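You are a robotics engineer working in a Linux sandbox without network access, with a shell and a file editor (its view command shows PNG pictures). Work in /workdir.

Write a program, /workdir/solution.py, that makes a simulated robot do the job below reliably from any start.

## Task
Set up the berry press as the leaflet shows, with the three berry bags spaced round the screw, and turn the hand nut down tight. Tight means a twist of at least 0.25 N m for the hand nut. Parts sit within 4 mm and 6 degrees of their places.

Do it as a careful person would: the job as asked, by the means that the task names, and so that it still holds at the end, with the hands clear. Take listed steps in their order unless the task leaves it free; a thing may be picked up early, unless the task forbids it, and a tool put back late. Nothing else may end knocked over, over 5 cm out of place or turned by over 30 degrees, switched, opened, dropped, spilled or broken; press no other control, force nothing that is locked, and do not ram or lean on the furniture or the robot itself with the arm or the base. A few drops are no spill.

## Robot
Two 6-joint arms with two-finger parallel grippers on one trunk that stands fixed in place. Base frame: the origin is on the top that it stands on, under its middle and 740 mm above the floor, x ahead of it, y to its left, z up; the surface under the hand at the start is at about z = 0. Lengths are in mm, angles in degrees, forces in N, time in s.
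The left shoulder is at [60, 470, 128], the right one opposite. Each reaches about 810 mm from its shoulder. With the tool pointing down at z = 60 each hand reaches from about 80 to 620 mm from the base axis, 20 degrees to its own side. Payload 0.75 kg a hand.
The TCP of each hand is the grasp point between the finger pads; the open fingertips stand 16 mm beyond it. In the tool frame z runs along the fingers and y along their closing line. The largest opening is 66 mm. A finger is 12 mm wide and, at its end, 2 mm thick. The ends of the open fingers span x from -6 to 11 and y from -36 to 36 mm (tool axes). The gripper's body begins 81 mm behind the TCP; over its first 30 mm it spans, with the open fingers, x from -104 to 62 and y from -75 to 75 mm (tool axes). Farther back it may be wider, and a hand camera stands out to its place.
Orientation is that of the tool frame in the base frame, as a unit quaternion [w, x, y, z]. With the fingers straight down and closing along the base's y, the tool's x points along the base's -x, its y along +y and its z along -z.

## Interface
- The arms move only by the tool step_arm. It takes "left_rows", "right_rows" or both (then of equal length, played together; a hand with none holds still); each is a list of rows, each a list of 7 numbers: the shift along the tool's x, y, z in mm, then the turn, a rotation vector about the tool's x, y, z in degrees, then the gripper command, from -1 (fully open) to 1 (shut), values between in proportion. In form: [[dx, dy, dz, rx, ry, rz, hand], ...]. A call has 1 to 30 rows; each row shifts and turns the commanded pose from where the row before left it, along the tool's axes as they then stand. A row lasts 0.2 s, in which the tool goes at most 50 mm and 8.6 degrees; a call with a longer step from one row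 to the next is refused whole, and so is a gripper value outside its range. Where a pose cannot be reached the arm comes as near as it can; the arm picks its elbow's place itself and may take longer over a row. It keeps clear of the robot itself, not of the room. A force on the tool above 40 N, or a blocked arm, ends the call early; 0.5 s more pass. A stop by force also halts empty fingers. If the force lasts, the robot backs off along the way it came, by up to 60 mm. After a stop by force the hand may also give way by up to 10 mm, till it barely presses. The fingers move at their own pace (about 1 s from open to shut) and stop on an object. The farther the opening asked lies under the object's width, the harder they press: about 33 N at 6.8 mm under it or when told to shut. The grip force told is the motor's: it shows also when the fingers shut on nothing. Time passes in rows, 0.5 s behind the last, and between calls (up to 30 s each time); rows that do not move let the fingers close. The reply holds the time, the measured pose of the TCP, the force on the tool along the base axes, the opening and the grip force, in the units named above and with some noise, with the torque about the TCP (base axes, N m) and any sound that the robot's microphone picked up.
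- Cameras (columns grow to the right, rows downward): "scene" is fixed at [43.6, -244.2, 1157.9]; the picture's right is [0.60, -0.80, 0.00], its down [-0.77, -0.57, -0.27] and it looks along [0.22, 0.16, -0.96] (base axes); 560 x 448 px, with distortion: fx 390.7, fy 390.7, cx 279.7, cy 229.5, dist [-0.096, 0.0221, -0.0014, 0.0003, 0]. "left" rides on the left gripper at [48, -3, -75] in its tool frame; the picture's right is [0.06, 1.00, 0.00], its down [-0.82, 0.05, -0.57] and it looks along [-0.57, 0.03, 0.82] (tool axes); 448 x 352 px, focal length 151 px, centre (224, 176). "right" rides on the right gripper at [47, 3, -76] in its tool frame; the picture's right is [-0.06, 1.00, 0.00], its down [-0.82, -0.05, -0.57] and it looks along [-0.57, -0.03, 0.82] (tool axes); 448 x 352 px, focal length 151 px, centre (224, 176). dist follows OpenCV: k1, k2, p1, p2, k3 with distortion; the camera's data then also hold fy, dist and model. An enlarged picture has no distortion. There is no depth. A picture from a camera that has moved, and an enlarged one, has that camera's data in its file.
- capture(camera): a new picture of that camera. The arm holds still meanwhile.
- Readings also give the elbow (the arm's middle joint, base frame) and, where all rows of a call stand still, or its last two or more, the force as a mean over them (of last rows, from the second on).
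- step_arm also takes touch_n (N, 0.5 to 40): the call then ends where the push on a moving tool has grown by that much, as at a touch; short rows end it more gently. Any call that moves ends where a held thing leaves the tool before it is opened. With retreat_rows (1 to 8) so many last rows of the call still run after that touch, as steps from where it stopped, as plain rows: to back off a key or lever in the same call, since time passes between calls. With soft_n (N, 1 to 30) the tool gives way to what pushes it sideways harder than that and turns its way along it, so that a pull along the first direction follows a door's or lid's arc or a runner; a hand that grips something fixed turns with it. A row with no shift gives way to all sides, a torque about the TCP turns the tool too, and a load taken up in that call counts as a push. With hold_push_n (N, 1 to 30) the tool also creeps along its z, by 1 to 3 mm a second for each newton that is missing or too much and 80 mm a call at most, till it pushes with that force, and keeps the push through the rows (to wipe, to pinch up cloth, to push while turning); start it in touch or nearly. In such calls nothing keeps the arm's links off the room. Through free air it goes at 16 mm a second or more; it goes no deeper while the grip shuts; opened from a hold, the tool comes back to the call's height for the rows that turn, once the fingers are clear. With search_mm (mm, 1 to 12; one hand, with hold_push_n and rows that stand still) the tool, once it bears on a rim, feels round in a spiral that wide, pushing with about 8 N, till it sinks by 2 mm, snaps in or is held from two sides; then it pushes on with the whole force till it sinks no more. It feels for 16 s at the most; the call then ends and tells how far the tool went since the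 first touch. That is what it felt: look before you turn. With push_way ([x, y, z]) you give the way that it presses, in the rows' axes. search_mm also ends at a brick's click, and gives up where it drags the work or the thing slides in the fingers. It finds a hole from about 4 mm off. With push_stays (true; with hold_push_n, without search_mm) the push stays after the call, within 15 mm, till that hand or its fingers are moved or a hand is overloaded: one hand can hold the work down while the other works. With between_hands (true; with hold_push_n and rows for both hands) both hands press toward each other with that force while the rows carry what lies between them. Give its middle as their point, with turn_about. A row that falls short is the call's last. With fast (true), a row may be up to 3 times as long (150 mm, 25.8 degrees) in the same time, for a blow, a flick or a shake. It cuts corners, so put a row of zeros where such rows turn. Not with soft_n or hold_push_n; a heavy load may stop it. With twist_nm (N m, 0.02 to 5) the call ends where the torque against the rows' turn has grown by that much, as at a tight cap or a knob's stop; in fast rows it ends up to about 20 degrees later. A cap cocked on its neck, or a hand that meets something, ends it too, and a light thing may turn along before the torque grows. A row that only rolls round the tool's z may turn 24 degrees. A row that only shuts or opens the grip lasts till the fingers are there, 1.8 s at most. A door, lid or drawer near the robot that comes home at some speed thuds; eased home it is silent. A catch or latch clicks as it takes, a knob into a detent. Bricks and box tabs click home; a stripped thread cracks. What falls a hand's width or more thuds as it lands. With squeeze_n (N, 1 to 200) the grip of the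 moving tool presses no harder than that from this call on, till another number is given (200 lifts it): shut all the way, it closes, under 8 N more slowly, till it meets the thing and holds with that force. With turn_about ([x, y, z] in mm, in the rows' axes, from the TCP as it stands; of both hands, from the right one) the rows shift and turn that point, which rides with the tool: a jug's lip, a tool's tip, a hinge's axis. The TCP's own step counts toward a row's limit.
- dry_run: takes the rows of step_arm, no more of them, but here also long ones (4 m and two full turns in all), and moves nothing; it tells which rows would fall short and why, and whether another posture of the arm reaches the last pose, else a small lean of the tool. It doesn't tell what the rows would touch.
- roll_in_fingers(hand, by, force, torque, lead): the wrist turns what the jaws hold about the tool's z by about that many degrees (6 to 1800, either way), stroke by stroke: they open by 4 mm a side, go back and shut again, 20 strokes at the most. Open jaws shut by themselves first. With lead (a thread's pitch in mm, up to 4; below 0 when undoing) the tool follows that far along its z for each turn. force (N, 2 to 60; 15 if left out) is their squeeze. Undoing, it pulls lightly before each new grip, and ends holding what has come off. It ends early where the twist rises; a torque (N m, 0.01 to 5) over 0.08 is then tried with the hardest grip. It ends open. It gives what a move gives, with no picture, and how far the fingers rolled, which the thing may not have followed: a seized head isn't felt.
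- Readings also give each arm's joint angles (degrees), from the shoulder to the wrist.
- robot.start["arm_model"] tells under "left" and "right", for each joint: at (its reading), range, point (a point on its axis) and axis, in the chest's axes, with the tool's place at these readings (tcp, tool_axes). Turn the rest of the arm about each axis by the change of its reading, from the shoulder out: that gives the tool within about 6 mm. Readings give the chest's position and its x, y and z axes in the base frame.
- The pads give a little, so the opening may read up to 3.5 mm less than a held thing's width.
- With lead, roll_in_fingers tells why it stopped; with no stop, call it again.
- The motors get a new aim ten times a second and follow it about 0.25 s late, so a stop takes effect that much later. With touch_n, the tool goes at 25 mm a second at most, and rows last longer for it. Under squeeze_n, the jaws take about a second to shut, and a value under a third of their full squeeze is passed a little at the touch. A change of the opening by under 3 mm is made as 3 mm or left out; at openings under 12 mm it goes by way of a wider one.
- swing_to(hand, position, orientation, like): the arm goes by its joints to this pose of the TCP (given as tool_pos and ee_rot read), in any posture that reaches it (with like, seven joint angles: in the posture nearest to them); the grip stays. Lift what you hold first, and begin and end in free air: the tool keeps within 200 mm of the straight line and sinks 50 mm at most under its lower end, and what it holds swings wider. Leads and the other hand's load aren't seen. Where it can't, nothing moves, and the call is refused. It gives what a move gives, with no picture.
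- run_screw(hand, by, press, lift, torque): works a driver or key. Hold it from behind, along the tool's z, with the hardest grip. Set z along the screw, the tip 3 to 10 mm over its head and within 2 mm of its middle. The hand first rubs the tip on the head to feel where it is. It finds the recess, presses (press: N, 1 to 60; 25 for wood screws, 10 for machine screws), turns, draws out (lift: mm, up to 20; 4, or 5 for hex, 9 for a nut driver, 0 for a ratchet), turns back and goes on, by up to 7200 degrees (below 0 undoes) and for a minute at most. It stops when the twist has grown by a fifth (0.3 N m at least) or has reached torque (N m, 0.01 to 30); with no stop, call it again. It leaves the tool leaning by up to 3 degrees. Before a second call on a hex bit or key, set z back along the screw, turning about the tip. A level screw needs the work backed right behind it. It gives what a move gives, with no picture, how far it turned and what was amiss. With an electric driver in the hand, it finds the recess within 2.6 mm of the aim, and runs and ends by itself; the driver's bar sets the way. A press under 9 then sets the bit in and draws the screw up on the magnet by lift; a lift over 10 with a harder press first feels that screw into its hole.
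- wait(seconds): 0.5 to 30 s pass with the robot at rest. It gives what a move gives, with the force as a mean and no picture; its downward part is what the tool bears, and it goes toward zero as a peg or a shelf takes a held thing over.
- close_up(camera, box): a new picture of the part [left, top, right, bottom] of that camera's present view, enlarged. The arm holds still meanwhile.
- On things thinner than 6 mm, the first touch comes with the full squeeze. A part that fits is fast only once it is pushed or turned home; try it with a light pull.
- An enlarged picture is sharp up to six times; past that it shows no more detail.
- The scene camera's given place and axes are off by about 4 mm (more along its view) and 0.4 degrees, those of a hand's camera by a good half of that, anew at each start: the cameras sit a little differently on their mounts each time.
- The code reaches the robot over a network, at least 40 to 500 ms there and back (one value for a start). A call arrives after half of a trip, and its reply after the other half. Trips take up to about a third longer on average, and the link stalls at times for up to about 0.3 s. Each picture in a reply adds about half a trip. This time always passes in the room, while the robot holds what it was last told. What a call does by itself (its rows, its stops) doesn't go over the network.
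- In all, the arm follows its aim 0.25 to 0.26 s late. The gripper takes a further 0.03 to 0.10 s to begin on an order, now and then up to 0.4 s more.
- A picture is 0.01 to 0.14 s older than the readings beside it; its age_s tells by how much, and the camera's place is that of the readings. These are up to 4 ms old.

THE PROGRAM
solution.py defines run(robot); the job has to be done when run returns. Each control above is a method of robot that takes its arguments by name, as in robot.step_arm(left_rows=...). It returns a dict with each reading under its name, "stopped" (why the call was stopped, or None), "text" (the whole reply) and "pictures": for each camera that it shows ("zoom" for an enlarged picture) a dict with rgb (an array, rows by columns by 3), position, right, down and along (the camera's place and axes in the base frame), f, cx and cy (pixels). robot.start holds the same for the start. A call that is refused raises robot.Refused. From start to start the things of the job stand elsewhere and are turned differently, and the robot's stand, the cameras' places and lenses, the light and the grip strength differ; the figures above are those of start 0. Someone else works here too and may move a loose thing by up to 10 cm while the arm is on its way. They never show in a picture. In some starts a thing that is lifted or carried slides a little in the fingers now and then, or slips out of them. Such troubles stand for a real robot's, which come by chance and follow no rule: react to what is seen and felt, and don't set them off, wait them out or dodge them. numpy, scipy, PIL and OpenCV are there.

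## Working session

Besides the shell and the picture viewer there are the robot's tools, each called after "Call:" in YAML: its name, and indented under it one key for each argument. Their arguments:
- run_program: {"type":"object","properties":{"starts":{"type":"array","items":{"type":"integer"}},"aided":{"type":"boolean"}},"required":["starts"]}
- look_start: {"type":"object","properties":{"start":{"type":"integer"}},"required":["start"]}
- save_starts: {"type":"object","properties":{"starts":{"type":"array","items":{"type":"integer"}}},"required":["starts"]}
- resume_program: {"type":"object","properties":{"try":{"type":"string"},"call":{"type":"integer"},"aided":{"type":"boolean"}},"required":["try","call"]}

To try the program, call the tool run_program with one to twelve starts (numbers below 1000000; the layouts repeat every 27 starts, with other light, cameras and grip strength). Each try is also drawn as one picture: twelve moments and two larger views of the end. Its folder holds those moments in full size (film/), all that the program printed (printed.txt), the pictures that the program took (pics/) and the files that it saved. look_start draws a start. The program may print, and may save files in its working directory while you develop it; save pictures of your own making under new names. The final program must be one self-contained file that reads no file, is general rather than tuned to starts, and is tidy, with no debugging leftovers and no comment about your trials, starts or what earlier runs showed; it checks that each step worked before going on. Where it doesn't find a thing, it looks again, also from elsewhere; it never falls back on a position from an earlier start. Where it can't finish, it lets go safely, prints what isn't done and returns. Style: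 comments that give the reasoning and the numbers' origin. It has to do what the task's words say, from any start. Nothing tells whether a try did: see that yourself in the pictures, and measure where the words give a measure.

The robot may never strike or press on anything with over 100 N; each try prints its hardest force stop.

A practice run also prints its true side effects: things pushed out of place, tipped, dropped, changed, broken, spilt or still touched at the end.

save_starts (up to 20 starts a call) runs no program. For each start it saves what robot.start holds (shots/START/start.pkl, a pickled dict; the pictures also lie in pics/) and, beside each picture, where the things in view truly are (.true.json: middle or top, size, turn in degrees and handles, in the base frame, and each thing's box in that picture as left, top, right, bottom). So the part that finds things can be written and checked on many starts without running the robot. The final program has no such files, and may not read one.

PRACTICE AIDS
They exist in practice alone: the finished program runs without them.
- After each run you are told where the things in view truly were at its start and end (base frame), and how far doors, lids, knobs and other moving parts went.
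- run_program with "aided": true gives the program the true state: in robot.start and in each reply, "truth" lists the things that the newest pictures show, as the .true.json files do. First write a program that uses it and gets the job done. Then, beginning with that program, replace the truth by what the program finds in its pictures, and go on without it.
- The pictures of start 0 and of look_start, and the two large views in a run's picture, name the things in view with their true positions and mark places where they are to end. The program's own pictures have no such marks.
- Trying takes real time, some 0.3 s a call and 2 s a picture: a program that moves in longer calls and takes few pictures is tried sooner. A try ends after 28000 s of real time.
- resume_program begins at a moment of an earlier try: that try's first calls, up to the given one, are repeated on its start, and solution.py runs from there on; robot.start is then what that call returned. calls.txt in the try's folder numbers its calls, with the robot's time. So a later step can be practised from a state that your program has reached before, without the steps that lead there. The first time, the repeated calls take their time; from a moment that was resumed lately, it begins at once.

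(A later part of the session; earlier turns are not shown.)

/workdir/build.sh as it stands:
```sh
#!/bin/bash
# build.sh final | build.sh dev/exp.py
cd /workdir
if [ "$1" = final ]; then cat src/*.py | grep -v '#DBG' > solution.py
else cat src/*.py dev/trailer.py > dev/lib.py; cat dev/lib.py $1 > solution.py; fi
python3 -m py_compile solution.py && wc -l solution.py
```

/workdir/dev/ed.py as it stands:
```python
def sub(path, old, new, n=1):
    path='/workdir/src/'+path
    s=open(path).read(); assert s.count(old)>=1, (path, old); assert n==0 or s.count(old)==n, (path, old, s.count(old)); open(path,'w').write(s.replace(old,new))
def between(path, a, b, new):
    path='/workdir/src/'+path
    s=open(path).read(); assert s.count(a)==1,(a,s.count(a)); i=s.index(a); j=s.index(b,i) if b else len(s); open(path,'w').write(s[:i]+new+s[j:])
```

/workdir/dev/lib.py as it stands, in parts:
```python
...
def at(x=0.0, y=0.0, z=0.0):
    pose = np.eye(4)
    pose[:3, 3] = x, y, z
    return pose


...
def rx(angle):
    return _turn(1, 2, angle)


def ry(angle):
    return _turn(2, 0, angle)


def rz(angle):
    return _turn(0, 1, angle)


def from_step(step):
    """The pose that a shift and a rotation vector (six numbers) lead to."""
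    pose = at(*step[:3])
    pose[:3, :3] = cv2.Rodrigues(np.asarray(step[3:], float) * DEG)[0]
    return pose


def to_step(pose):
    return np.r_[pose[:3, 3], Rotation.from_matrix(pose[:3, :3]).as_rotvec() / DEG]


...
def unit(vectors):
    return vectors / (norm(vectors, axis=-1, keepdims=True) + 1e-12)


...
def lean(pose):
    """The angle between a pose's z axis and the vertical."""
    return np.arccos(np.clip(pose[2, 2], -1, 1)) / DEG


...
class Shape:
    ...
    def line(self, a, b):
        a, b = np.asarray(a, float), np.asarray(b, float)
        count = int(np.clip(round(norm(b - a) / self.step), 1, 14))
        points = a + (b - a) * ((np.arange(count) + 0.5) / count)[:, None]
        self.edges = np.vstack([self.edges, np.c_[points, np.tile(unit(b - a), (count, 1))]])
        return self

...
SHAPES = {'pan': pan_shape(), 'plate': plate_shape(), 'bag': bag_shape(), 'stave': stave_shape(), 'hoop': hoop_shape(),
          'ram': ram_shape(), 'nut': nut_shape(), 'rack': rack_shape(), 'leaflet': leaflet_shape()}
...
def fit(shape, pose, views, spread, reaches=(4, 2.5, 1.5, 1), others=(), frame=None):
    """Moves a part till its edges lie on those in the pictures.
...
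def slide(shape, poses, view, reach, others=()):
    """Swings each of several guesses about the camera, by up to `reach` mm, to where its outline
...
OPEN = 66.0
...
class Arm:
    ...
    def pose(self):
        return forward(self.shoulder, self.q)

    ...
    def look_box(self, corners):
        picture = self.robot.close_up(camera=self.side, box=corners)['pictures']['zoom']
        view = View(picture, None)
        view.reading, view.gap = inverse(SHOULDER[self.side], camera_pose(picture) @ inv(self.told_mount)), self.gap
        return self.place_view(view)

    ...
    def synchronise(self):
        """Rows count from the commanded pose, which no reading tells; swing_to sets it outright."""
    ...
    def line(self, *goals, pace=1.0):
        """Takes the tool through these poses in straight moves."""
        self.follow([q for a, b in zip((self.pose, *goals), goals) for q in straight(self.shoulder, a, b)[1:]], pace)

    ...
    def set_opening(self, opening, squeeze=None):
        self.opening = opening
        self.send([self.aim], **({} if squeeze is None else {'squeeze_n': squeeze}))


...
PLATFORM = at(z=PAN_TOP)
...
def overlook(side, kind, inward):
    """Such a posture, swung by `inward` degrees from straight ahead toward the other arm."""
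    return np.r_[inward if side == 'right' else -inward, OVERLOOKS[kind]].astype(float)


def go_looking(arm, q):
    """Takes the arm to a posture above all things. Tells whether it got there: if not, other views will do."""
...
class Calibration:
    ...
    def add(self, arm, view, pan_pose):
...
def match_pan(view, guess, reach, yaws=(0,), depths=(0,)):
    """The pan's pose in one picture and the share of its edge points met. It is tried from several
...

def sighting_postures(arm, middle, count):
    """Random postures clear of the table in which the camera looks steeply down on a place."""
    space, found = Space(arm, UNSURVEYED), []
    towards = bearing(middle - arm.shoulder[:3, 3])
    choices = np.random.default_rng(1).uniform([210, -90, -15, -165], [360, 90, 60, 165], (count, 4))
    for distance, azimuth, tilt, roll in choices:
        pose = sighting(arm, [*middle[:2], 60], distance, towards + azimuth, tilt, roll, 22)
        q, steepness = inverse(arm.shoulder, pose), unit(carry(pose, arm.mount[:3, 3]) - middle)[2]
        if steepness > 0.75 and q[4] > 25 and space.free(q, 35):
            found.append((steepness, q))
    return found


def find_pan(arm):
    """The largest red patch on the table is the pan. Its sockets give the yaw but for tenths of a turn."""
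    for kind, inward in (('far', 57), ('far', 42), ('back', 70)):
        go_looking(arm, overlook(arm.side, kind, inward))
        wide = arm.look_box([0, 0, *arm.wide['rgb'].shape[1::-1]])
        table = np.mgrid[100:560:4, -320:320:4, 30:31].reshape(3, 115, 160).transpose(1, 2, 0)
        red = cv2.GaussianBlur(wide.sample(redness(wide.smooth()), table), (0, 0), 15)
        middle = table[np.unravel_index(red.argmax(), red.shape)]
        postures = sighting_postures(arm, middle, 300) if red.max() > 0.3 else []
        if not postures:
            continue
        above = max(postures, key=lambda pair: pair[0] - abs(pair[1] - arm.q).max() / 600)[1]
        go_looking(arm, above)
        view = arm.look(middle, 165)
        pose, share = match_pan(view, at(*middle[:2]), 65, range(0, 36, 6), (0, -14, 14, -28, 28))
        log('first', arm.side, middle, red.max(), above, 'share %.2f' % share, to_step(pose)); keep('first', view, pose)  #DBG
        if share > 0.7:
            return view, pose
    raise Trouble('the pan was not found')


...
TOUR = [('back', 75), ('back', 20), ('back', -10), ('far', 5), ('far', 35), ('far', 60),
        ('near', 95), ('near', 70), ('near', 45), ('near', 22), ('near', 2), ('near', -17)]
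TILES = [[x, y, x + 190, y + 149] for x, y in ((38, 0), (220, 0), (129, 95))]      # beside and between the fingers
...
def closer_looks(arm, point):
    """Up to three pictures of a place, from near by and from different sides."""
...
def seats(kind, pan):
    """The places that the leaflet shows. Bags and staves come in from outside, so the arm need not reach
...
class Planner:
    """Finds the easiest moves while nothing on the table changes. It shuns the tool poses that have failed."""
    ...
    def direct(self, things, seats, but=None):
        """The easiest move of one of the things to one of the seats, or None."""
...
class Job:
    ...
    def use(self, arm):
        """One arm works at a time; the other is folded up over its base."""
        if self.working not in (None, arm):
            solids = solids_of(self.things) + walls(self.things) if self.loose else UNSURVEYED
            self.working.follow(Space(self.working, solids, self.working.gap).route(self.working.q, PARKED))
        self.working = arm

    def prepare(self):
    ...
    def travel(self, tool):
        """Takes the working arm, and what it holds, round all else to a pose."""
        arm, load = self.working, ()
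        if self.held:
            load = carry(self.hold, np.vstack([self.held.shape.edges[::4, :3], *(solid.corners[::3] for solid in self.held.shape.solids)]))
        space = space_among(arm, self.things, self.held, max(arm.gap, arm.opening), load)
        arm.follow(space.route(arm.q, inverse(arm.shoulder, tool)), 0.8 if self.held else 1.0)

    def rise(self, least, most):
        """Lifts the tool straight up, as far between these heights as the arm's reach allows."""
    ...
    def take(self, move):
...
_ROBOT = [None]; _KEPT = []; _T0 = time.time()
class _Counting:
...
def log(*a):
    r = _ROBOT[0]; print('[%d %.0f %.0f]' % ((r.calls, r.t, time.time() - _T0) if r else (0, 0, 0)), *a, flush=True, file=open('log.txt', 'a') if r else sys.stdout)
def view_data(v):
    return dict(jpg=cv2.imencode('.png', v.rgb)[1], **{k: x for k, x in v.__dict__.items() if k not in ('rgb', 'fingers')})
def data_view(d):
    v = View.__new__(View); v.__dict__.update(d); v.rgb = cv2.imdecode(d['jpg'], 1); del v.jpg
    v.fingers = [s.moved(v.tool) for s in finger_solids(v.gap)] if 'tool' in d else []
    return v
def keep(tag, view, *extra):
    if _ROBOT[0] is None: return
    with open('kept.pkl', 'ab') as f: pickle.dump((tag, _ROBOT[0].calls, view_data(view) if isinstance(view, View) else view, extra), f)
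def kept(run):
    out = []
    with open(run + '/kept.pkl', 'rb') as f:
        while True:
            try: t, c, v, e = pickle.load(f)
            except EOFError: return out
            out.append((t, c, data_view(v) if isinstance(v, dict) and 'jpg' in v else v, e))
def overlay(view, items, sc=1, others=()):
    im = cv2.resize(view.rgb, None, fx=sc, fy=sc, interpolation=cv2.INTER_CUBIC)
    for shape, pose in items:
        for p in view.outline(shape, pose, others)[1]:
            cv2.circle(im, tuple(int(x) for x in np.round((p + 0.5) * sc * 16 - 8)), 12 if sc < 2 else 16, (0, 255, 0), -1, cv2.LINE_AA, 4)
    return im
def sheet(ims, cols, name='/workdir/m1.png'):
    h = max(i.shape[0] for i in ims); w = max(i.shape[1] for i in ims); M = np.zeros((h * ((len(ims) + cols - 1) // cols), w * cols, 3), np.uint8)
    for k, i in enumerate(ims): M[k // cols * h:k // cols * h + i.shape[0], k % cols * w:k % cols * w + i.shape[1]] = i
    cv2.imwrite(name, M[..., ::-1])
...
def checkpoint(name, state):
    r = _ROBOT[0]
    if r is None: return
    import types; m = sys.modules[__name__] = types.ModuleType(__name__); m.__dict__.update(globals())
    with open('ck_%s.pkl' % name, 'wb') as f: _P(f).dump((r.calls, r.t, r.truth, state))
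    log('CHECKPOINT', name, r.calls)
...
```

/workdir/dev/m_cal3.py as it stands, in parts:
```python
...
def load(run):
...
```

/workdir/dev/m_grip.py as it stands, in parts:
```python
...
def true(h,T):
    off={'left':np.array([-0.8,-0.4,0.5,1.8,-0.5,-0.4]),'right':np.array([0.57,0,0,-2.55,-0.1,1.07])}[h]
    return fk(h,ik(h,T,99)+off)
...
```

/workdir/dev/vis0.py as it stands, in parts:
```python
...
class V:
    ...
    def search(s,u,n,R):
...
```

View /workdir/runs/048_start6/film.png

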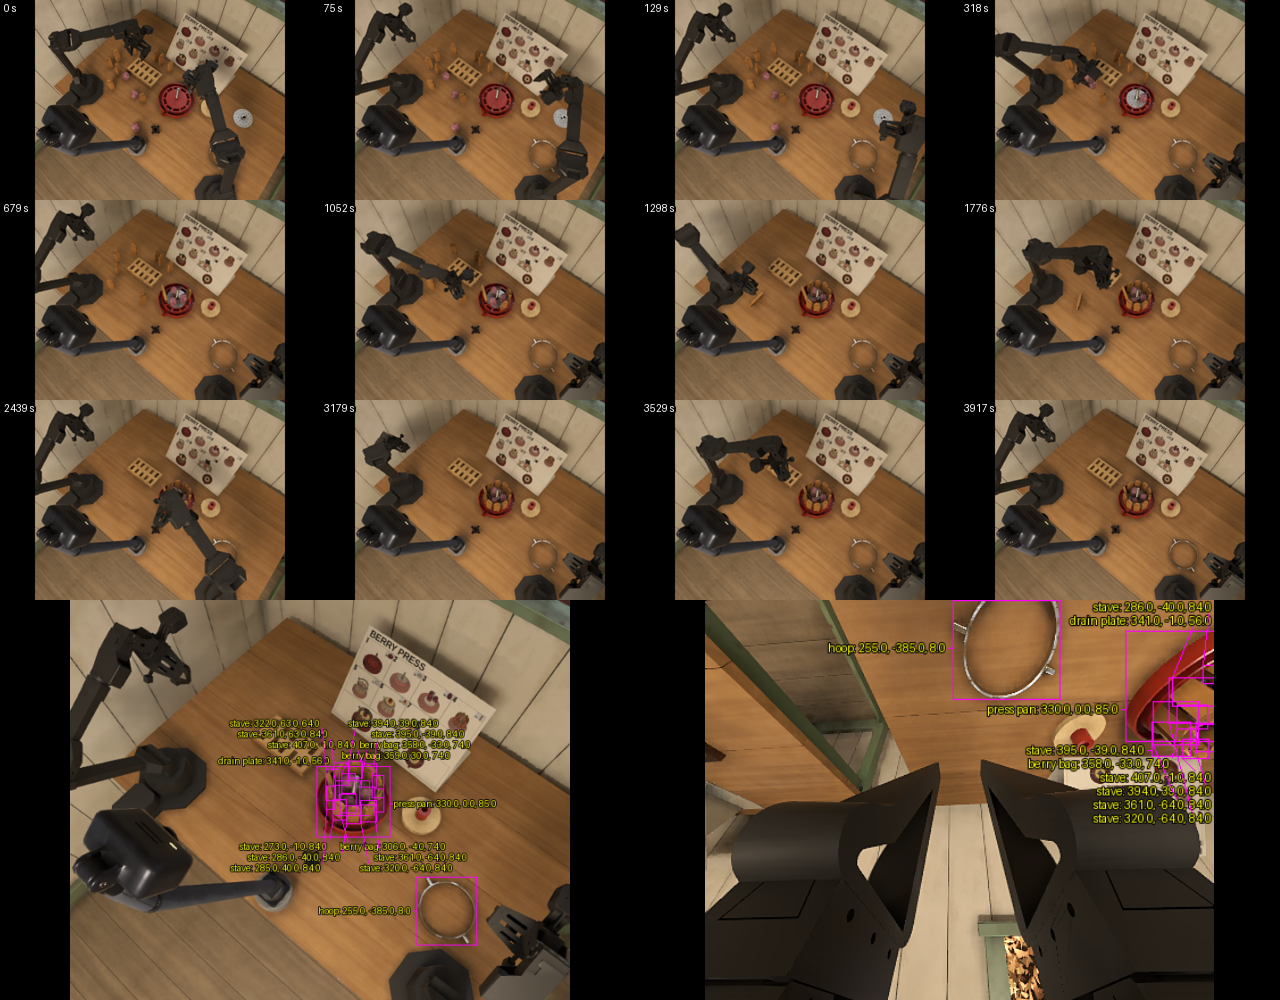

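```bash
cd /workdir; cat > dev/x_drop.py <<'EOF'


def all_truth(job):
    r = _ROBOT[0]; T = list(r.capture(camera='scene').get('truth') or [])
    return T


def run(robot):
    robot = _ROBOT[0] = _Counting(robot)
    job = Job(robot); job.prepare()
    rng = np.random.default_rng(int(abs(job.pan.pose[0, 3]) * 1000))
    done = []
    for n, kind in enumerate(['plate', 'nut', 'ram', 'hoop', 'stave', 'stave', 'bag', 'stave', 'stave', 'stave', 'bag']):
        things = [t for t in job.loose if t.kind == kind and t not in done and lean(t.pose) < 5]
        rng.shuffle(things)
        for t in things:
            move = Planner(job.arms, job.things).direct([t], job.seats[kind])
            if not move: continue
            done.append(t)
            try:
                job.take(move); arm = job.working
                if n in (5, 8, 10):
                    goal = move.seat.ways[0] @ move.end @ inv(job.hold)
                    share = rng.uniform(0.35, 0.9)
                    tool = arm.pose.copy(); tool[:2, 3] += share * (goal - tool)[:2, 3]; tool[2, 3] = max(tool[2, 3], goal[2, 3] + 15)
                    try: job.travel(tool)
                    except Trouble as e: log('no travel', e)
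                else:
                    h = (arm.pose @ job.hold)[2, 3]
                    arm.line(at(z=rng.uniform(35, max(h, 40)) - h) @ arm.pose, pace=0.45)
                arm.line(arm.pose @ ry(rng.uniform(-7, 7)), pace=0.4)
                log('DROP', kind, (arm.pose @ job.hold)[:3, 3])
                arm.set_opening(OPEN); job.held = None
                robot.wait(seconds=1)
                job.rise(20, 80)
                job.loose.remove(t)
            except Trouble as e:
                log('TROUBLE', e); job.held = None
                with suppress(Trouble):
                    job.working.synchronise(); job.working.set_opening(OPEN); job.rise(40, 100)
                job.loose.remove(t)
                continue
            break
    job.move = None
    job.use(None)
    checkpoint('dropped', job)
    T = {}
    def seen():
        for t in robot.truth or []:
            if all(norm(np.subtract(t['centre'], u['centre'])) > 3 or t['name'] != u['name'] for u in T.values()): T[len(T)] = t
    robot.capture(camera='scene'); seen()
    for arm in job.arms:
        job.use(arm)
        for kind, inward in TOUR:
            if go_looking(arm, overlook(arm.side, kind, inward)):
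                for tile in TILES:
                    keep('tour', arm.look_box(tile)); seen()
    for t in sorted(list(T.values()), key=lambda t: t['centre'][1]):
        if t['tilt'] > 4 and 'leaf' not in t['name']:
            log('TRUE', t['name'], t['centre'], t['tilt'], t['yaw'])
            place = np.array(t['centre'], float)
            job.use(min(job.arms, key=lambda arm: norm(place - arm.shoulder[:3, 3])))
            for v in closer_looks(job.working, place + np.r_[rng.normal(0, 15, 2), 0]): keep('close', v, place)
    keep('truth', list(T.values()))
    job.use(None)
    robot.capture(camera='scene')
EOF
./build.sh dev/x_drop.py; python3 -c "
import json,glob
J=json.load(open(glob.glob('shots/2/pics/*scene*.true.json')[0])); print(str(J)[:900])"
```

```text
1980 solution.py
{'time_s': 0.0, 'things': [{'name': 'press pan', 'centre': [394.0, 17.0, 85.0], 'size': [208.0, 228.0, 170.0], 'yaw': -3.0, 'tilt': 0, 'foot_top_z': [0.0, 170.0], 'box': [243, 158, 325, 232]}, {'name': 'drain plate', 'centre': [584.0, -324.0, 10.0], 'size': [114.0, 111.0, 20.0], 'yaw': 3.0, 'tilt': 0, 'foot_top_z': [0.0, 20.0], 'box': [378, 123, 416, 158]}, {'name': 'berry bag', 'centre': [155.0, 42.0, 25.0], 'size': [43.0, 42.0, 50.0], 'yaw': -38.0, 'tilt': 0, 'foot_top_z': [0.0, 50.0], 'box': [265, 271, 281, 287]}, {'name': 'berry bag', 'centre': [153.0, 261.0, 25.0], 'size': [43.0, 42.0, 50.0], 'yaw': 106.0, 'tilt': 0, 'foot_top_z': [0.0, 50.0], 'box': [184, 270, 201, 286]}, {'name': 'berry bag', 'centre': [229.0, 149.0, 25.0], 'size': [43.0, 42.0, 50.0], 'yaw': 20.0, 'tilt': 0, 'foot_top_z': [0.0, 50.0], 'box': [226, 243, 242, 259]}, {'name': 'stave', 'centre': [186.0, 374.0, 23.0], 
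```

Call:
run_program:
  starts: [15,16,17,19]
  aided: true

```text
start 15: the program ran to its end; ended at 875 s after 536 calls; force stops 0; side effects: none; picture: runs/049_start15/film.png
truly, at the start (base frame, mm): press pan middle [263.0, 46.0, 85.0], turned -90.0 degrees; drain plate middle [500.0, -354.0, 10.0], turned 89.0 degrees; berry bag middle [212.0, 373.0, 25.0], turned -173.0 degrees; berry bag middle [16.0, 243.0, 25.0], turned -37.0 degrees; berry bag middle [89.0, 329.0, 25.0], turned -178.0 degrees; stave middle [412.0, 442.0, 54.0], turned 74.0 degrees; stave middle [319.0, 472.0, 54.0], turned -115.0 degrees; stave middle [443.0, -36.0, 54.0], turned -153.0 degrees; stave middle [416.0, 373.0, 54.0], turned -130.0 degrees; stave middle [227.0, 313.0, 54.0], turned 155.0 degrees; stave middle [406.0, 301.0, 54.0], turned 57.0 degrees; stave middle [199.0, 205.0, 54.0], turned -134.0 degrees; stave middle [112.0, 195.0, 54.0], turned 101.0 degrees; stave middle [113.0, 102.0, 54.0], turned -118.0 degrees; stave middle [52.0, 75.0, 54.0], turned -120.0 degrees; hoop middle [110.0, -284.0, 8.0], turned 6.0 degrees
truly, at the end (base frame, mm): press pan middle [263.0, 46.0, 85.0], turned -90.0 degrees; drain plate middle [502.0, -355.0, 10.0], turned 91.0 degrees; berry bag middle [212.0, 373.0, 25.0], turned -173.0 degrees; berry bag middle [142.0, 187.0, 25.0], turned 113.0 degrees; berry bag middle [90.0, 329.0, 25.0], turned -175.0 degrees; stave middle [328.0, 458.0, 17.0], turned 90.0 degrees; stave middle [252.0, 518.0, 17.0], turned -131.0 degrees; stave middle [443.0, 128.0, 7.0], turned 1.0 degrees; stave middle [416.0, 373.0, 54.0], turned -130.0 degrees; stave middle [243.0, 380.0, 17.0], turned 179.0 degrees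; stave middle [427.0, 1.0, 17.0], turned 131.0 degrees; stave middle [199.0, 205.0, 54.0], turned -134.0 degrees; stave middle [98.0, 251.0, 7.0], turned 167.0 degrees; stave middle [113.0, 102.0, 54.0], turned -118.0 degrees; stave middle [126.0, 35.0, 17.0], turned -120.0 degrees; hoop middle [108.0, -282.0, 8.0], turned 7.0 degrees

start 16: the program ran to its end; ended at 650 s after 418 calls; force stops 0; side effects: none; picture: runs/049_start16/film.png
truly, at the start (base frame, mm): press pan middle [330.0, 0.0, 85.0], turned -90.0 degrees; drain plate middle [615.0, -316.0, 10.0], turned -29.0 degrees; berry bag middle [129.0, 34.0, 25.0], turned -125.0 degrees; berry bag middle [216.0, 226.0, 25.0], turned -108.0 degrees; berry bag middle [259.0, 300.0, 25.0], turned 156.0 degrees; stave middle [196.0, 164.0, 54.0], turned 107.0 degrees; stave middle [228.0, 399.0, 54.0], turned 32.0 degrees; stave middle [198.0, 314.0, 54.0], turned -137.0 degrees; stave middle [488.0, 230.0, 54.0], turned -100.0 degrees; stave middle [275.0, 168.0, 54.0], turned 138.0 degrees; stave middle [486.0, 115.0, 54.0], turned -83.0 degrees; stave middle [289.0, 404.0, 54.0], turned -116.0 degrees; stave middle [365.0, 487.0, 54.0], turned -88.0 degrees; stave middle [484.0, 4.0, 54.0], turned 58.0 degrees; stave middle [510.0, 331.0, 54.0], turned 142.0 degrees; hoop middle [215.0, -339.0, 8.0], turned -75.0 degrees
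truly, at the end (base frame, mm): press pan middle [330.0, 0.0, 85.0], turned -90.0 degrees; drain plate middle [610.0, -320.0, 10.0], turned -28.0 degrees; berry bag middle [126.0, 38.0, 25.0], turned -126.0 degrees; berry bag middle [216.0, 226.0, 25.0], turned -107.0 degrees; berry bag middle [263.0, 111.0, 21.0], turned -132.0 degrees; stave middle [196.0, 164.0, 54.0], turned 107.0 degrees; stave middle [272.0, 178.0, 17.0], turned 19.0 degrees; stave middle [198.0, 314.0, 54.0], turned -137.0 degrees; stave middle [488.0, 230.0, 54.0], turned -100.0 degrees; stave middle [289.0, 73.0, 58.0], turned -36.0 degrees; stave middle [488.0, 117.0, 54.0], turned -84.0 degrees; stave middle [370.0, 395.0, 32.0], turned -150.0 degrees; stave middle [270.0, 484.0, 17.0], turned -89.0 degrees; stave middle [468.0, 75.0, 7.0], turned -72.0 degrees; stave middle [510.0, 331.0, 54.0], turned 142.0 degrees; hoop middle [220.0, -337.0, 8.0], turned -73.0 degrees

start 17: the program ran to its end; ended at 573 s after 424 calls; force stops 0; side effects: none; picture: runs/049_start17/film.png
truly, at the start (base frame, mm): press pan middle [328.0, -106.0, 85.0], turned -89.0 degrees; drain plate middle [508.0, -535.0, 10.0], turned 174.0 degrees; berry bag middle [221.0, 75.0, 25.0], turned 16.0 degrees; berry bag middle [119.0, 78.0, 25.0], turned 137.0 degrees; berry bag middle [142.0, 317.0, 25.0], turned -9.0 degrees; stave middle [494.0, -66.0, 54.0], turned 81.0 degrees; stave middle [310.0, 328.0, 54.0], turned 79.0 degrees; stave middle [377.0, 337.0, 54.0], turned 179.0 degrees; stave middle [206.0, 192.0, 54.0], turned 142.0 degrees; stave middle [193.0, -270.0, 54.0], turned 43.0 degrees; stave middle [214.0, 141.0, 54.0], turned 73.0 degrees; stave middle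 [506.0, 210.0, 54.0], turned -90.0 degrees; stave middle [294.0, 253.0, 54.0], turned 143.0 degrees; stave middle [80.0, -34.0, 54.0], turned -89.0 degrees; stave middle [273.0, 153.0, 54.0], turned 14.0 degrees; hoop middle [272.0, -494.0, 8.0], turned -86.0 degrees
truly, at the end (base frame, mm): press pan middle [328.0, -106.0, 85.0], turned -89.0 degrees; drain plate middle [507.0, -537.0, 10.0], turned 173.0 degrees; berry bag middle [221.0, 75.0, 25.0], turned 16.0 degrees; berry bag middle [98.0, 120.0, 21.0], turned -134.0 degrees; berry bag middle [239.0, 210.0, 21.0], turned -8.0 degrees; stave middle [234.0, 24.0, 7.0], turned 82.0 degrees; stave middle [310.0, 328.0, 54.0], turned 79.0 degrees; stave middle [377.0, 337.0, 54.0], turned 179.0 degrees; stave middle [204.0, 194.0, 54.0], turned 155.0 degrees; stave middle [148.0, -192.0, 7.0], turned -49.0 degrees; stave middle [275.0, 118.0, 26.0], turned 69.0 degrees; stave middle [506.0, 210.0, 54.0], turned -90.0 degrees; stave middle [240.0, -32.0, 15.0], turned -106.0 degrees; stave middle [43.0, -113.0, 7.0], turned 2.0 degrees; stave middle [273.0, 153.0, 54.0], turned 14.0 degrees; hoop middle [275.0, -491.0, 8.0], turned -89.0 degrees

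start 19: the program crashed; ended at 34 s after 14 calls; force stops 0; side effects: none; picture: runs/049_start19/film.png
truly, at the start (base frame, mm): press pan middle [330.0, -50.0, 85.0], turned -90.0 degrees; drain plate middle [533.0, -429.0, 10.0], turned -16.0 degrees; berry bag middle [162.0, 48.0, 25.0], turned -100.0 degrees; berry bag middle [226.0, 276.0, 25.0], turned -167.0 degrees; berry bag middle [111.0, 289.0, 25.0], turned 31.0 degrees; stave middle [282.0, 142.0, 54.0], turned -93.0 degrees; stave middle [483.0, 345.0, 54.0], turned -145.0 degrees; stave middle [474.0, 188.0, 54.0], turned -6.0 degrees; stave middle [234.0, 108.0, 54.0], turned 161.0 degrees; stave middle [548.0, 329.0, 54.0], turned -22.0 degrees; stave middle [506.0, -7.0, 54.0], turned -118.0 degrees; stave middle [495.0, 273.0, 54.0], turned 78.0 degrees; stave middle [478.0, 126.0, 54.0], turned 100.0 degrees; stave middle [157.0, 165.0, 54.0], turned 118.0 degrees; stave middle [273.0, 185.0, 54.0], turned -152.0 degrees; hoop middle [279.0, -325.0, 8.0], turned -95.0 degrees
truly, at the end (base frame, mm): press pan middle [330.0, -50.0, 85.0], turned -90.0 degrees; drain plate middle [533.0, -429.0, 10.0], turned -16.0 degrees; berry bag middle [162.0, 48.0, 25.0], turned -100.0 degrees; berry bag middle [226.0, 276.0, 25.0], turned -167.0 degrees; berry bag middle [111.0, 289.0, 25.0], turned 31.0 degrees; stave middle [282.0, 142.0, 54.0], turned -93.0 degrees; stave middle [483.0, 345.0, 54.0], turned -145.0 degrees; stave middle [474.0, 188.0, 54.0], turned -6.0 degrees; stave middle [234.0, 108.0, 54.0], turned 161.0 degrees; stave middle [548.0, 329.0, 54.0], turned -22.0 degrees; stave middle [506.0, -7.0, 54.0], turned -118.0 degrees; stave middle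 [495.0, 273.0, 54.0], turned 78.0 degrees; stave middle [478.0, 126.0, 54.0], turned 100.0 degrees; stave middle [157.0, 165.0, 54.0], turned 118.0 degrees; stave middle [273.0, 185.0, 54.0], turned -152.0 degrees; hoop middle [279.0, -325.0, 8.0], turned -95.0 degrees
Traceback (most recent call last):
  File "solution.py", line 1924, in run
    job = Job(robot); job.prepare()
                      ~~~~~~~~~~~^^
  File "solution.py", line 1470, in prepare
    calibrate(calibration, arm)
    ~~~~~~~~~^^^^^^^^^^^^^^^^^^
  File "solution.py", line 1051, in calibrate
    calibration.add(arm, *find_pan(arm))
                          ~~~~~~~~^^^^^
  File "solution.py", line 1037, in find_pan
    raise Trouble('the pan was not found')
<run_path>.Trouble: the pan was not found
```

```bash
cd /workdir; cat runs/049_start19/log.txt; ls runs/049_start19/pics; cd dev; python3 -c "
from lib import *
K=kept('../runs/049_start19')
import glob
ims=[cv2.imread(f)[...,::-1] for f in sorted(glob.glob('../runs/049_start19/pics/*.png'))]
print(len(ims),[i.shape for i in ims])
ims=[cv2.resize(i,(448,352)) for i in ims][:9]+[overlay(v,[(SHAPES['pan'],e[0])]) for t,c,v,e in K]
sheet([cv2.resize(i,(448,352)) for i in ims][:12],3)
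"
```

```text
[8 17 14] first left [ 340 -100   30] 0.80324364 [-75.    34.82  37.04  26.76  91.7   81.48] share 0.52 [322.1  -69.15  10.17   0.08   3.66  -1.35]
[12 28 23] first left [308 -92  30] 0.63588893 [-77.83  27.84  49.01  26.9   87.45  78.82] share 0.50 [318.02 -66.06  15.91   0.95   4.61  -1.67]
000_left.json
000_left.png
000_right.json
000_right.png
000_scene.json
000_scene.png
008_zoom.json
008_zoom.png
010_zoom.json
010_zoom.png
014_zoom.json
014_zoom.png
017_zoom.json
017_zoom.png
020_zoom.json
020_zoom.png
8 [(352, 448, 3), (352, 448, 3), (448, 560, 3), (352, 448, 3), (352, 448, 3), (352, 448, 3), (352, 448, 3), (352, 448, 3)]
```

View /workdir/m1.png

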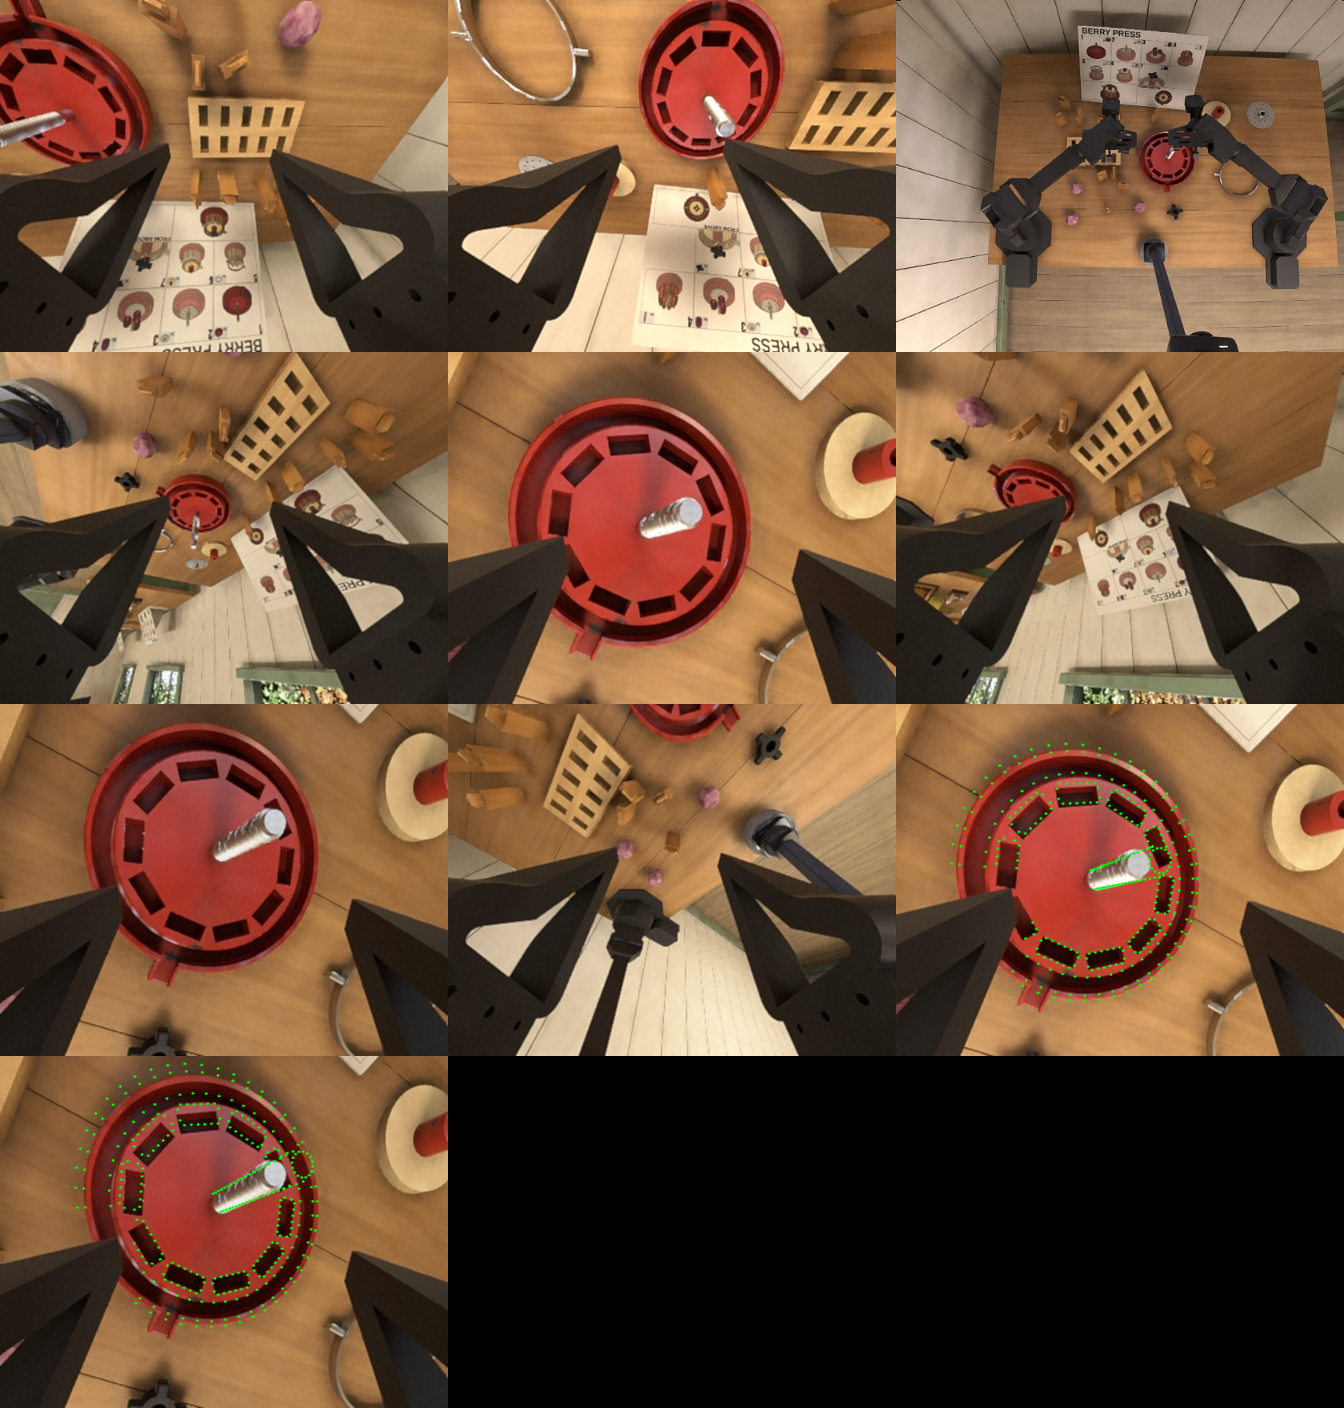

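```bash
cd /workdir/dev; cat > mkfirst.py <<'EOF'
from lib import *
import glob,re
out=[]
for d in sorted(glob.glob('../runs/0[2-4]*_start*')):
    if not os.path.exists(d+'/kept.pkl') or not os.path.exists(d+'/log.txt'): continue
    mids=[np.array(re.search(r'first \w+ \[([^\]]*)\]',l).group(1).split(),float) for l in open(d+'/log.txt') if '] first ' in l]
    V=[]
    with open(d+'/kept.pkl','rb') as f:
        while len(V)<len(mids):
            try: t,c,v,e=pickle.load(f)
            except Exception: break
            if t=='first': V.append((v,e[0]))
    out+=[(d[8:],m,v,p) for m,(v,p) in zip(mids,V)]
seen=set(); res=[]
for o in out:
    key=(o[0].split('_')[1],tuple(o[1]))
    if key not in seen: seen.add(key); res.append(o)
pickle.dump(res,open('first.pkl','wb')); print(len(res))
EOF
python3 mkfirst.py; cat > t_first.py <<'EOF'
from lib import *
for name,m,v,p in pickle.load(open('first.pkl','rb')):
    v=data_view(v); t=time.time()
    pose,share=match_pan(v,at(*m[:2]),65,range(0,36,6),(0,-14,14,-28,28))
    print(name,'%.2f'%share,to_step(at(*-m[:2])@pose),'%.1fs'%(time.time()-t),flush=True)
EOF
python3 t_first.py
```

```text
50
020_start0 0.86 [ -4.34 -15.6   -5.07   0.39   0.08  27.37] 0.2s
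020_start0 0.89 [ -0.33 -10.4    0.64   5.83   0.17  28.15] 0.5s
020_start1 0.86 [ 7.73  2.93  0.21 -0.96  0.18 33.01] 0.2s
020_start1 0.89 [13.6   5.57 -0.37 -2.82  2.54  4.93] 0.5s
020_start11 0.85 [-2.81 -6.37  2.55 -0.47 -1.57  1.99] 0.8s
020_start11 0.90 [ 2.22 -7.74  3.33  2.35  1.24 -1.23] 0.5s
020_start12 0.87 [ 6.47 -2.08 -3.97 -0.32  1.79  0.1 ] 0.2s
020_start12 0.92 [10.65  3.16  4.79  1.65  1.6   1.19] 0.2s
020_start13 0.89 [23.23 -5.51  0.49 -0.34 -1.66  5.71] 0.2s
020_start13 0.91 [-22.41 -11.07   9.88   2.66  -0.12  -0.55] 0.2s
020_start2 0.88 [ 3.19 -1.31 -2.31  0.07  0.3  14.82] 0.2s
020_start2 0.90 [ 4.21  2.62 -0.64  0.   -0.08 16.01] 0.2s
020_start3 0.92 [16.53  0.85 -5.43 -1.26  2.92  1.73] 0.5s
020_start3 0.88 [-10.77  -6.11   3.4    1.35   0.16  32.97] 0.2s
020_start7 0.86 [-3.57 -3.6   4.03 -2.28  0.89 -1.  ] 0.2s
020_start7 0.91 [ 5.53  3.2   2.92 -0.04  1.38  1.7 ] 0.2s
023_start29 0.87 [ 8.59 -0.67 -1.4  -0.23  0.24 15.1 ] 0.2s
023_start34 0.85 [-4.16 -2.65  1.73 -1.89  1.21 35.27] 0.2s
023_start34 0.91 [ 6.02  4.09 -1.44  0.16  1.45  1.84] 0.2s
023_start38 0.85 [-4.26 -2.8   0.96 -0.39 -1.5   2.04] 0.9s
023_start38 0.88 [ 5.6  -2.61  0.54  2.28  1.52 -1.22] 0.2s
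039_start4 0.95 [ 8.45 -2.11  5.32 -2.47  0.41 -0.75] 0.2s
039_start4 0.90 [ 5.85  1.88 -2.04  0.03  0.49  2.9 ] 0.2s
040_start13 0.89 [-22.43 -15.09   9.57   2.67  -0.16  -0.59] 0.2s
040_start18 0.94 [12.88 -1.81  0.34  1.12 -0.16  0.75] 0.2s
040_start18 0.89 [ 4.97 -2.45  6.6   3.25  2.06  1.06] 0.2s
040_start2 0.88 [ 3.16  2.89 -2.61  0.16  0.29 14.84] 0.2s
040_start8 0.85 [ 3.42 -7.64 -2.82 -0.57 -0.86 33.99] 0.2s
040_start8 0.86 [-5.74 14.09 -6.81 -1.58 -0.28 30.85] 0.2s
044_start8 0.87 [ 3.37 -3.65 -2.78 -0.19 -1.07 -2.02] 0.2s
047_start10 0.90 [-23.4   -1.16  -0.73   0.05  -1.34   4.31] 0.2s
047_start10 0.89 [ 8.67  2.3  -0.92 -1.78 -1.65 -2.51] 0.2s
047_start5 0.91 [-5.25 -1.58 -6.22  1.83 -0.64  3.46] 0.2s
047_start5 0.88 [-7.83 -3.11  6.11  1.35 -2.02 -0.88] 0.2s
048_start0 0.85 [ -4.42 -11.65  -4.96   0.41   0.07  27.35] 0.2s
048_start14 0.91 [-7.21 -8.9   4.62 -0.42  1.07 29.12] 0.2s
048_start14 0.92 [-1.65  3.68  1.41 -0.9  -1.58 -1.15] 0.2s
048_start5 0.88 [-3.38 -9.54  6.2   0.87 -2.08 -1.21] 0.2s
048_start6 0.90 [-11.01   2.56  -2.55  -0.13  -5.27  -1.32] 0.5s
048_start6 0.92 [ 7.38  4.95  0.78 -0.85  0.42  0.45] 0.2s
048_start9 0.94 [  8.03 -10.06  -1.36   2.29   1.35   5.  ] 0.5s
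048_start9 0.92 [ 3.64  7.14 -0.77 -0.55 -0.95  1.73] 0.2s
049_start15 0.92 [ 4.85  2.92  4.66 -2.21  1.56 -2.64] 0.3s
049_start15 0.88 [ 9.53 16.4  -4.34 -0.67  1.37  0.78] 0.2s
049_start16 0.91 [ 0.71 -3.7  -1.39  1.03  0.4   1.4 ] 0.2s
049_start16 0.90 [ 1.29  8.54 -7.44 -0.59 -1.61 -0.61] 0.2s
049_start17 0.90 [-20.39   0.24   1.84  -2.06   1.48   3.  ] 0.2s
049_start17 0.91 [ 5.75  3.21 -2.87  2.51  1.44  3.88] 0.2s
049_start19 0.52 [-17.9   30.85  10.17   0.08   3.66  -1.35] 0.7s
049_start19 0.50 [10.02 25.94 15.91  0.95  4.61 -1.67] 0.8s
```

```bash
cd /workdir/dev; cat > t_first.py <<'EOF'
from lib import *
import copy
def match_new(view, guess, reach, yaws=(0,), depths=(0,)):
    away = unit(guess[:3, 3] - view.pose[:3, 3])
    tilts = [PLATFORM @ rx(a) @ ry(b) @ inv(PLATFORM) for a, b in itertools.product(np.arange(-7.5, 8, 2.5), repeat=2)]
    best, variants = (guess, 0.0), [rz(yaw) for yaw in yaws]
    for _ in range(4):
        for start in [at(*away * depth) @ best[0] for depth in depths]:
            for pose in slide(SHAPES['pan'], [start @ variant for variant in variants], view, reach)[:2]:
                for reaches in ((8, 5, 3, 3), (2, 1.5, 1, 1)):
                    pose, share, count = fit(SHAPES['pan'], pose, [view], [15] * 3 + [4] * 3, reaches)
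                if count > 120 and share > best[1]:
                    best = pose, share
                if best[1] > 0.85:
                    return best
        variants, reach = tilts, 12
    return best
D=pickle.load(open('first.pkl','rb')); rng=np.random.default_rng(0); res=[]
for name,m,v,p in D[::2]+D[-1:]:
    v=data_view(v); true,sh=match_new(v,at(*m[:2]),65,range(0,36,6),(0,-14,14,-28,28))
    row=[sh]
    for k in range(2):
        # a camera whose pose is off by up to 7 degrees and 25 mm
        err=true@PLATFORM@from_step(np.r_[rng.normal(0,12,3),rng.normal(0,3.5,2),rng.uniform(0,36)])@inv(PLATFORM)
        for f in (match_pan,match_new):
            t=time.time(); row+=[f(v,err,65,range(0,36,6),(0,-14,14,-28,28))[1],time.time()-t]
    print(name,np.array(row),flush=True); res.append(row)
res=np.array(res); print((res[:,[1,5]]>0.8).mean(),(res[:,[3,7]]>0.8).mean(),res[:,[2,6]].mean(),res[:,[4,8]].mean())
EOF
python3 t_first.py
```

```text
020_start0 [0.86 0.86 0.21 0.86 0.09 0.87 0.51 0.88 0.32]
020_start1 [0.85 0.85 0.47 0.85 0.82 0.84 0.77 0.85 1.07]
020_start11 [0.85 0.86 0.2  0.86 0.12 0.86 0.2  0.86 0.08]
020_start12 [0.87 0.88 0.49 0.88 0.86 0.88 0.5  0.88 0.87]
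020_start13 [0.89 0.89 0.47 0.89 0.81 0.89 0.48 0.86 0.36]
020_start2 [0.88 0.86 0.21 0.86 0.08 0.87 0.47 0.87 0.84]
020_start3 [0.92 0.91 0.22 0.91 0.09 0.91 0.5  0.91 0.38]
020_start7 [0.86 0.88 0.23 0.87 0.1  0.87 0.54 0.86 1.28]
023_start29 [0.87 0.87 0.23 0.87 0.23 0.87 0.23 0.87 0.1 ]
023_start34 [0.91 0.74 0.92 0.9  0.1  0.9  0.43 0.9  0.34]
023_start38 [0.87 0.87 0.48 0.87 0.2  0.86 0.52 0.88 0.89]
039_start4 [0.9  0.9  0.5  0.9  0.86 0.9  0.19 0.9  0.08]
040_start18 [0.93 0.94 0.19 0.92 0.2  0.92 0.2  0.92 0.08]
040_start2 [0.87 0.89 0.44 0.88 0.81 0.86 0.2  0.87 0.32]
040_start8 [0.85 0.86 0.44 0.86 0.19 0.86 0.44 0.86 0.75]
047_start10 [0.9  0.89 0.19 0.89 0.08 0.89 0.72 0.9  0.81]
047_start5 [0.93 0.92 0.43 0.92 0.08 0.93 0.51 0.92 0.82]
048_start0 [0.86 0.85 0.2  0.85 0.08 0.85 0.47 0.85 0.09]
048_start14 [0.92 0.92 0.48 0.93 0.83 0.92 0.21 0.92 0.09]
048_start6 [0.9  0.87 0.19 0.87 0.08 0.87 0.79 0.87 0.8 ]
048_start9 [0.94 0.94 0.46 0.86 0.8  0.94 0.47 0.94 0.82]
049_start15 [0.91 0.89 0.21 0.89 0.09 0.89 0.52 0.92 0.84]
049_start16 [0.91 0.92 0.48 0.91 0.08 0.92 0.45 0.92 0.86]
049_start17 [0.9  0.9  0.21 0.9  0.23 0.9  0.49 0.9  0.46]
049_start19 [0.91 0.89 0.46 0.89 0.74 0.89 0.47 0.9  0.75]
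049_start19 [0.92 0.92 0.49 0.92 0.84 0.92 0.21 0.92 0.09]
0.9807692307692307 1.0 0.403467045380519 0.4554053590847896
```

```bash
cd /workdir/dev; cat > /tmp/e1.py <<'EOF'
import sys; sys.path.insert(0,'/workdir/dev')
from ed import *
between('f_calib.py','''    away = unit(guess[:3, 3] - view.pose[:3, 3])
''','''

def sighting_postures''','''    away = unit(guess[:3, 3] - view.pose[:3, 3])
    tilts = [PLATFORM @ rx(a) @ ry(b) @ inv(PLATFORM) for a, b in itertools.product(np.arange(-7.5, 8, 2.5), repeat=2)]
    best, variants = (guess, 0.0), [rz(yaw) for yaw in yaws]
    for _ in range(4):
        for start in [at(*away * depth) @ best[0] for depth in depths]:
            for pose in slide(SHAPES['pan'], [start @ variant for variant in variants], view, reach)[:3]:
                for reaches in ((8, 5, 3, 3), (2, 1.5, 1, 1)):
                    pose, share, count = fit(SHAPES['pan'], pose, [view], [15] * 3 + [4] * 3, reaches)
                if count > 120 and share > best[1]:
                    best = pose, share
                if best[1] > 0.85:
                    return best
        variants, reach = tilts, 12
    return best
''')
sub('f_calib.py',"(('far', 57), ('far', 42), ('back', 70))","(('far', 57), ('far', 42), ('far', 72), ('near', 60), ('back', 50))")
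EOF
python3 /tmp/e1.py; cd ..; ./build.sh dev/x_none.py; grep -h -E "DROP|TRUE|TROUBLE|things" runs/049_start1[567]/log.txt | cut -c1-200; python3 - <<'EOF'
import sys; sys.path.insert(0,'/workdir/dev')
from lib import *
for s in (15,16,17):
    K=kept('/workdir/runs/049_start%d'%s); T=[v for t,c,v,e in K if t=='truth'][0]
    print(s,[(t['name'],t['centre'],t['tilt']) for t in T if t['name'] not in ('stave','berry bag')])
    pickle.dump(([view_data(v) for t,c,v,e in K if t=='tour'],[(view_data(v),e[0]) for t,c,v,e in K if t=='close'],T),open('/workdir/dev/drop%d.pkl'%s,'wb'))
EOF
```

```text
1914 solution.py
[258 382 391] things leaflet [597. 248. 130.] rack [318. 321.  11.] plate [ 502. -351.   10.] ram [584. -73.  28.] hoop [ 111. -283.    8.] nut [ 326. -154.   12.] bag [ 15. 243.  25.] bag [ 88. 329. 
[267 424 421] DROP plate [ 502.6  -352.75   69.25]
[278 447 439] DROP nut [ 323.54 -150.57   48.28]
[289 467 457] DROP ram [566.91 -84.84  75.45]
[300 488 474] DROP hoop [ 110.31 -282.45   66.79]
[312 512 492] DROP stave [402.92 447.22  66.26]
[323 533 508] DROP stave [374.21  69.9  115.68]
[335 556 524] DROP bag [ 87.15 326.5   98.55]
[346 575 538] DROP stave [226.19 316.75  97.32]
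[357 596 553] DROP stave [361.99 146.47 119.08]
[369 621 572] DROP stave [59.26 70.77 48.09]
[382 654 596] DROP bag [125.64 190.   125.25]
[485 773 697] TRUE stave [427.0, 1.0, 17.0] 90 131.0
[492 789 708] TRUE stave [126.0, 35.0, 17.0] 90 -120.0
[498 800 716] TRUE stave [443.0, 128.0, 7.0] 90 1.0
[504 810 724] TRUE berry bag [142.0, 187.0, 25.0] 113 113.0
[510 823 734] TRUE stave [98.0, 251.0, 7.0] 90 167.0
[516 834 742] TRUE stave [243.0, 380.0, 17.0] 90 179.0
[522 844 749] TRUE stave [328.0, 458.0, 17.0] 90 90.0
[528 854 757] TRUE stave [252.0, 518.0, 17.0] 90 -131.0
[155 216 205] things leaflet [641. 147. 129.] rack [370. 271.  12.] plate [ 616. -315.   10.] ram [ 433. -186.   28.] hoop [ 215. -338.    6.] nut [ 107. -104.   12.] bag [216. 227.  25.] bag [128.  3
[164 261 240] DROP plate [ 610.68 -318.16   33.69]
[175 282 259] DROP nut [ 109.39 -104.21   51.14]
[186 302 278] DROP ram [ 430.15 -185.54   35.39]
[197 321 295] DROP hoop [ 217.36 -336.52   45.5 ]
[209 342 312] DROP stave [290.6  403.75  48.73]
[220 362 329] DROP stave [258.67  42.07 122.58]
[231 384 348] DROP bag [127.35  39.78  41.17]
[242 404 364] DROP stave [478.95   9.24  26.26]
[253 424 381] DROP stave [235.81 252.11 124.49]
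[264 443 397] DROP stave [351.56 487.39  56.54]
[275 466 416] DROP bag [277.71  83.5  122.18]
[378 572 509] TRUE stave [289.0, 73.0, 58.0] 83 -36.0
[385 588 520] TRUE stave [468.0, 75.0, 7.0] 90 -72.0
[391 599 528] TRUE berry bag [263.0, 111.0, 21.0] 95 -132.0
[398 614 539] TRUE stave [272.0, 178.0, 17.0] 90 19.0
[404 622 545] TRUE stave [370.0, 395.0, 32.0] 73 -150.0
[410 632 551] TRUE stave [270.0, 484.0, 17.0] 90 -89.0
[152 172 168] things leaflet [641.  90. 129.] rack [367. 170.  12.] plate [ 504. -534.   10.] ram [ 574. -239.   28.] hoop [ 269. -495.    7.] nut [  82. -157.   12.] bag [139. 317.  26.] bag [116.  7
[161 203 191] DROP plate [ 504.08 -538.05   42.78]
[172 222 206] DROP nut [  82.37 -155.86   41.58]
[184 242 223] DROP ram [ 567.78 -240.69   62.26]
[196 263 243] DROP hoop [ 271.18 -494.18   43.51]
[207 284 262] DROP stave [ 183.08 -266.85   77.9 ]
[218 303 279] DROP stave [338.88 -58.35  95.16]
[229 324 296] DROP bag [112.74  80.07 109.02]
[241 348 317] DROP stave [214.05 141.27  60.53]
[252 365 331] DROP stave [321.79 139.02 124.46]
[264 388 349] DROP stave [ 73.76 -36.73  76.61]
[276 413 369] DROP bag [232.81 167.1  125.  ]
[379 497 451] TRUE stave [148.0, -192.0, 7.0] 90 -49.0
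[385 505 458] TRUE stave [43.0, -113.0, 7.0] 90 2.0
[391 514 465] TRUE stave [240.0, -32.0, 15.0] 82 -106.0
[397 524 473] TRUE stave [234.0, 24.0, 7.0] 90 82.0
[404 536 482] TRUE stave [275.0, 118.0, 26.0] 79 69.0
[410 549 491] TRUE berry bag [98.0, 120.0, 21.0] 95 -134.0
[416 558 498] TRUE berry bag [239.0, 210.0, 21.0] 87 -8.0
15 [('press pan', [263.0, 46.0, 85.0], 0), ('drain plate', [502.0, -355.0, 10.0], 0), ('hoop', [108.0, -282.0, 8.0], 0)]
16 [('press pan', [330.0, 0.0, 85.0], 0), ('drain plate', [610.0, -320.0, 10.0], 0), ('hoop', [220.0, -337.0, 8.0], 0)]
17 [('press pan', [328.0, -106.0, 85.0], 0), ('drain plate', [507.0, -537.0, 10.0], 0), ('hoop', [275.0, -491.0, 8.0], 0)]
```

```bash
cd /workdir/dev; python3 - <<'EOF'
from lib import *
ims=[]
for s in (15,16,17):
    V,C,T=pickle.load(open('drop%d.pkl'%s,'rb'))
    ims+=[data_view(v).rgb for v,p in C[::3]]
sheet([cv2.resize(i,(336,264),interpolation=cv2.INTER_AREA) for i in ims][:20],4)
EOF
```

```text
(no output)
```

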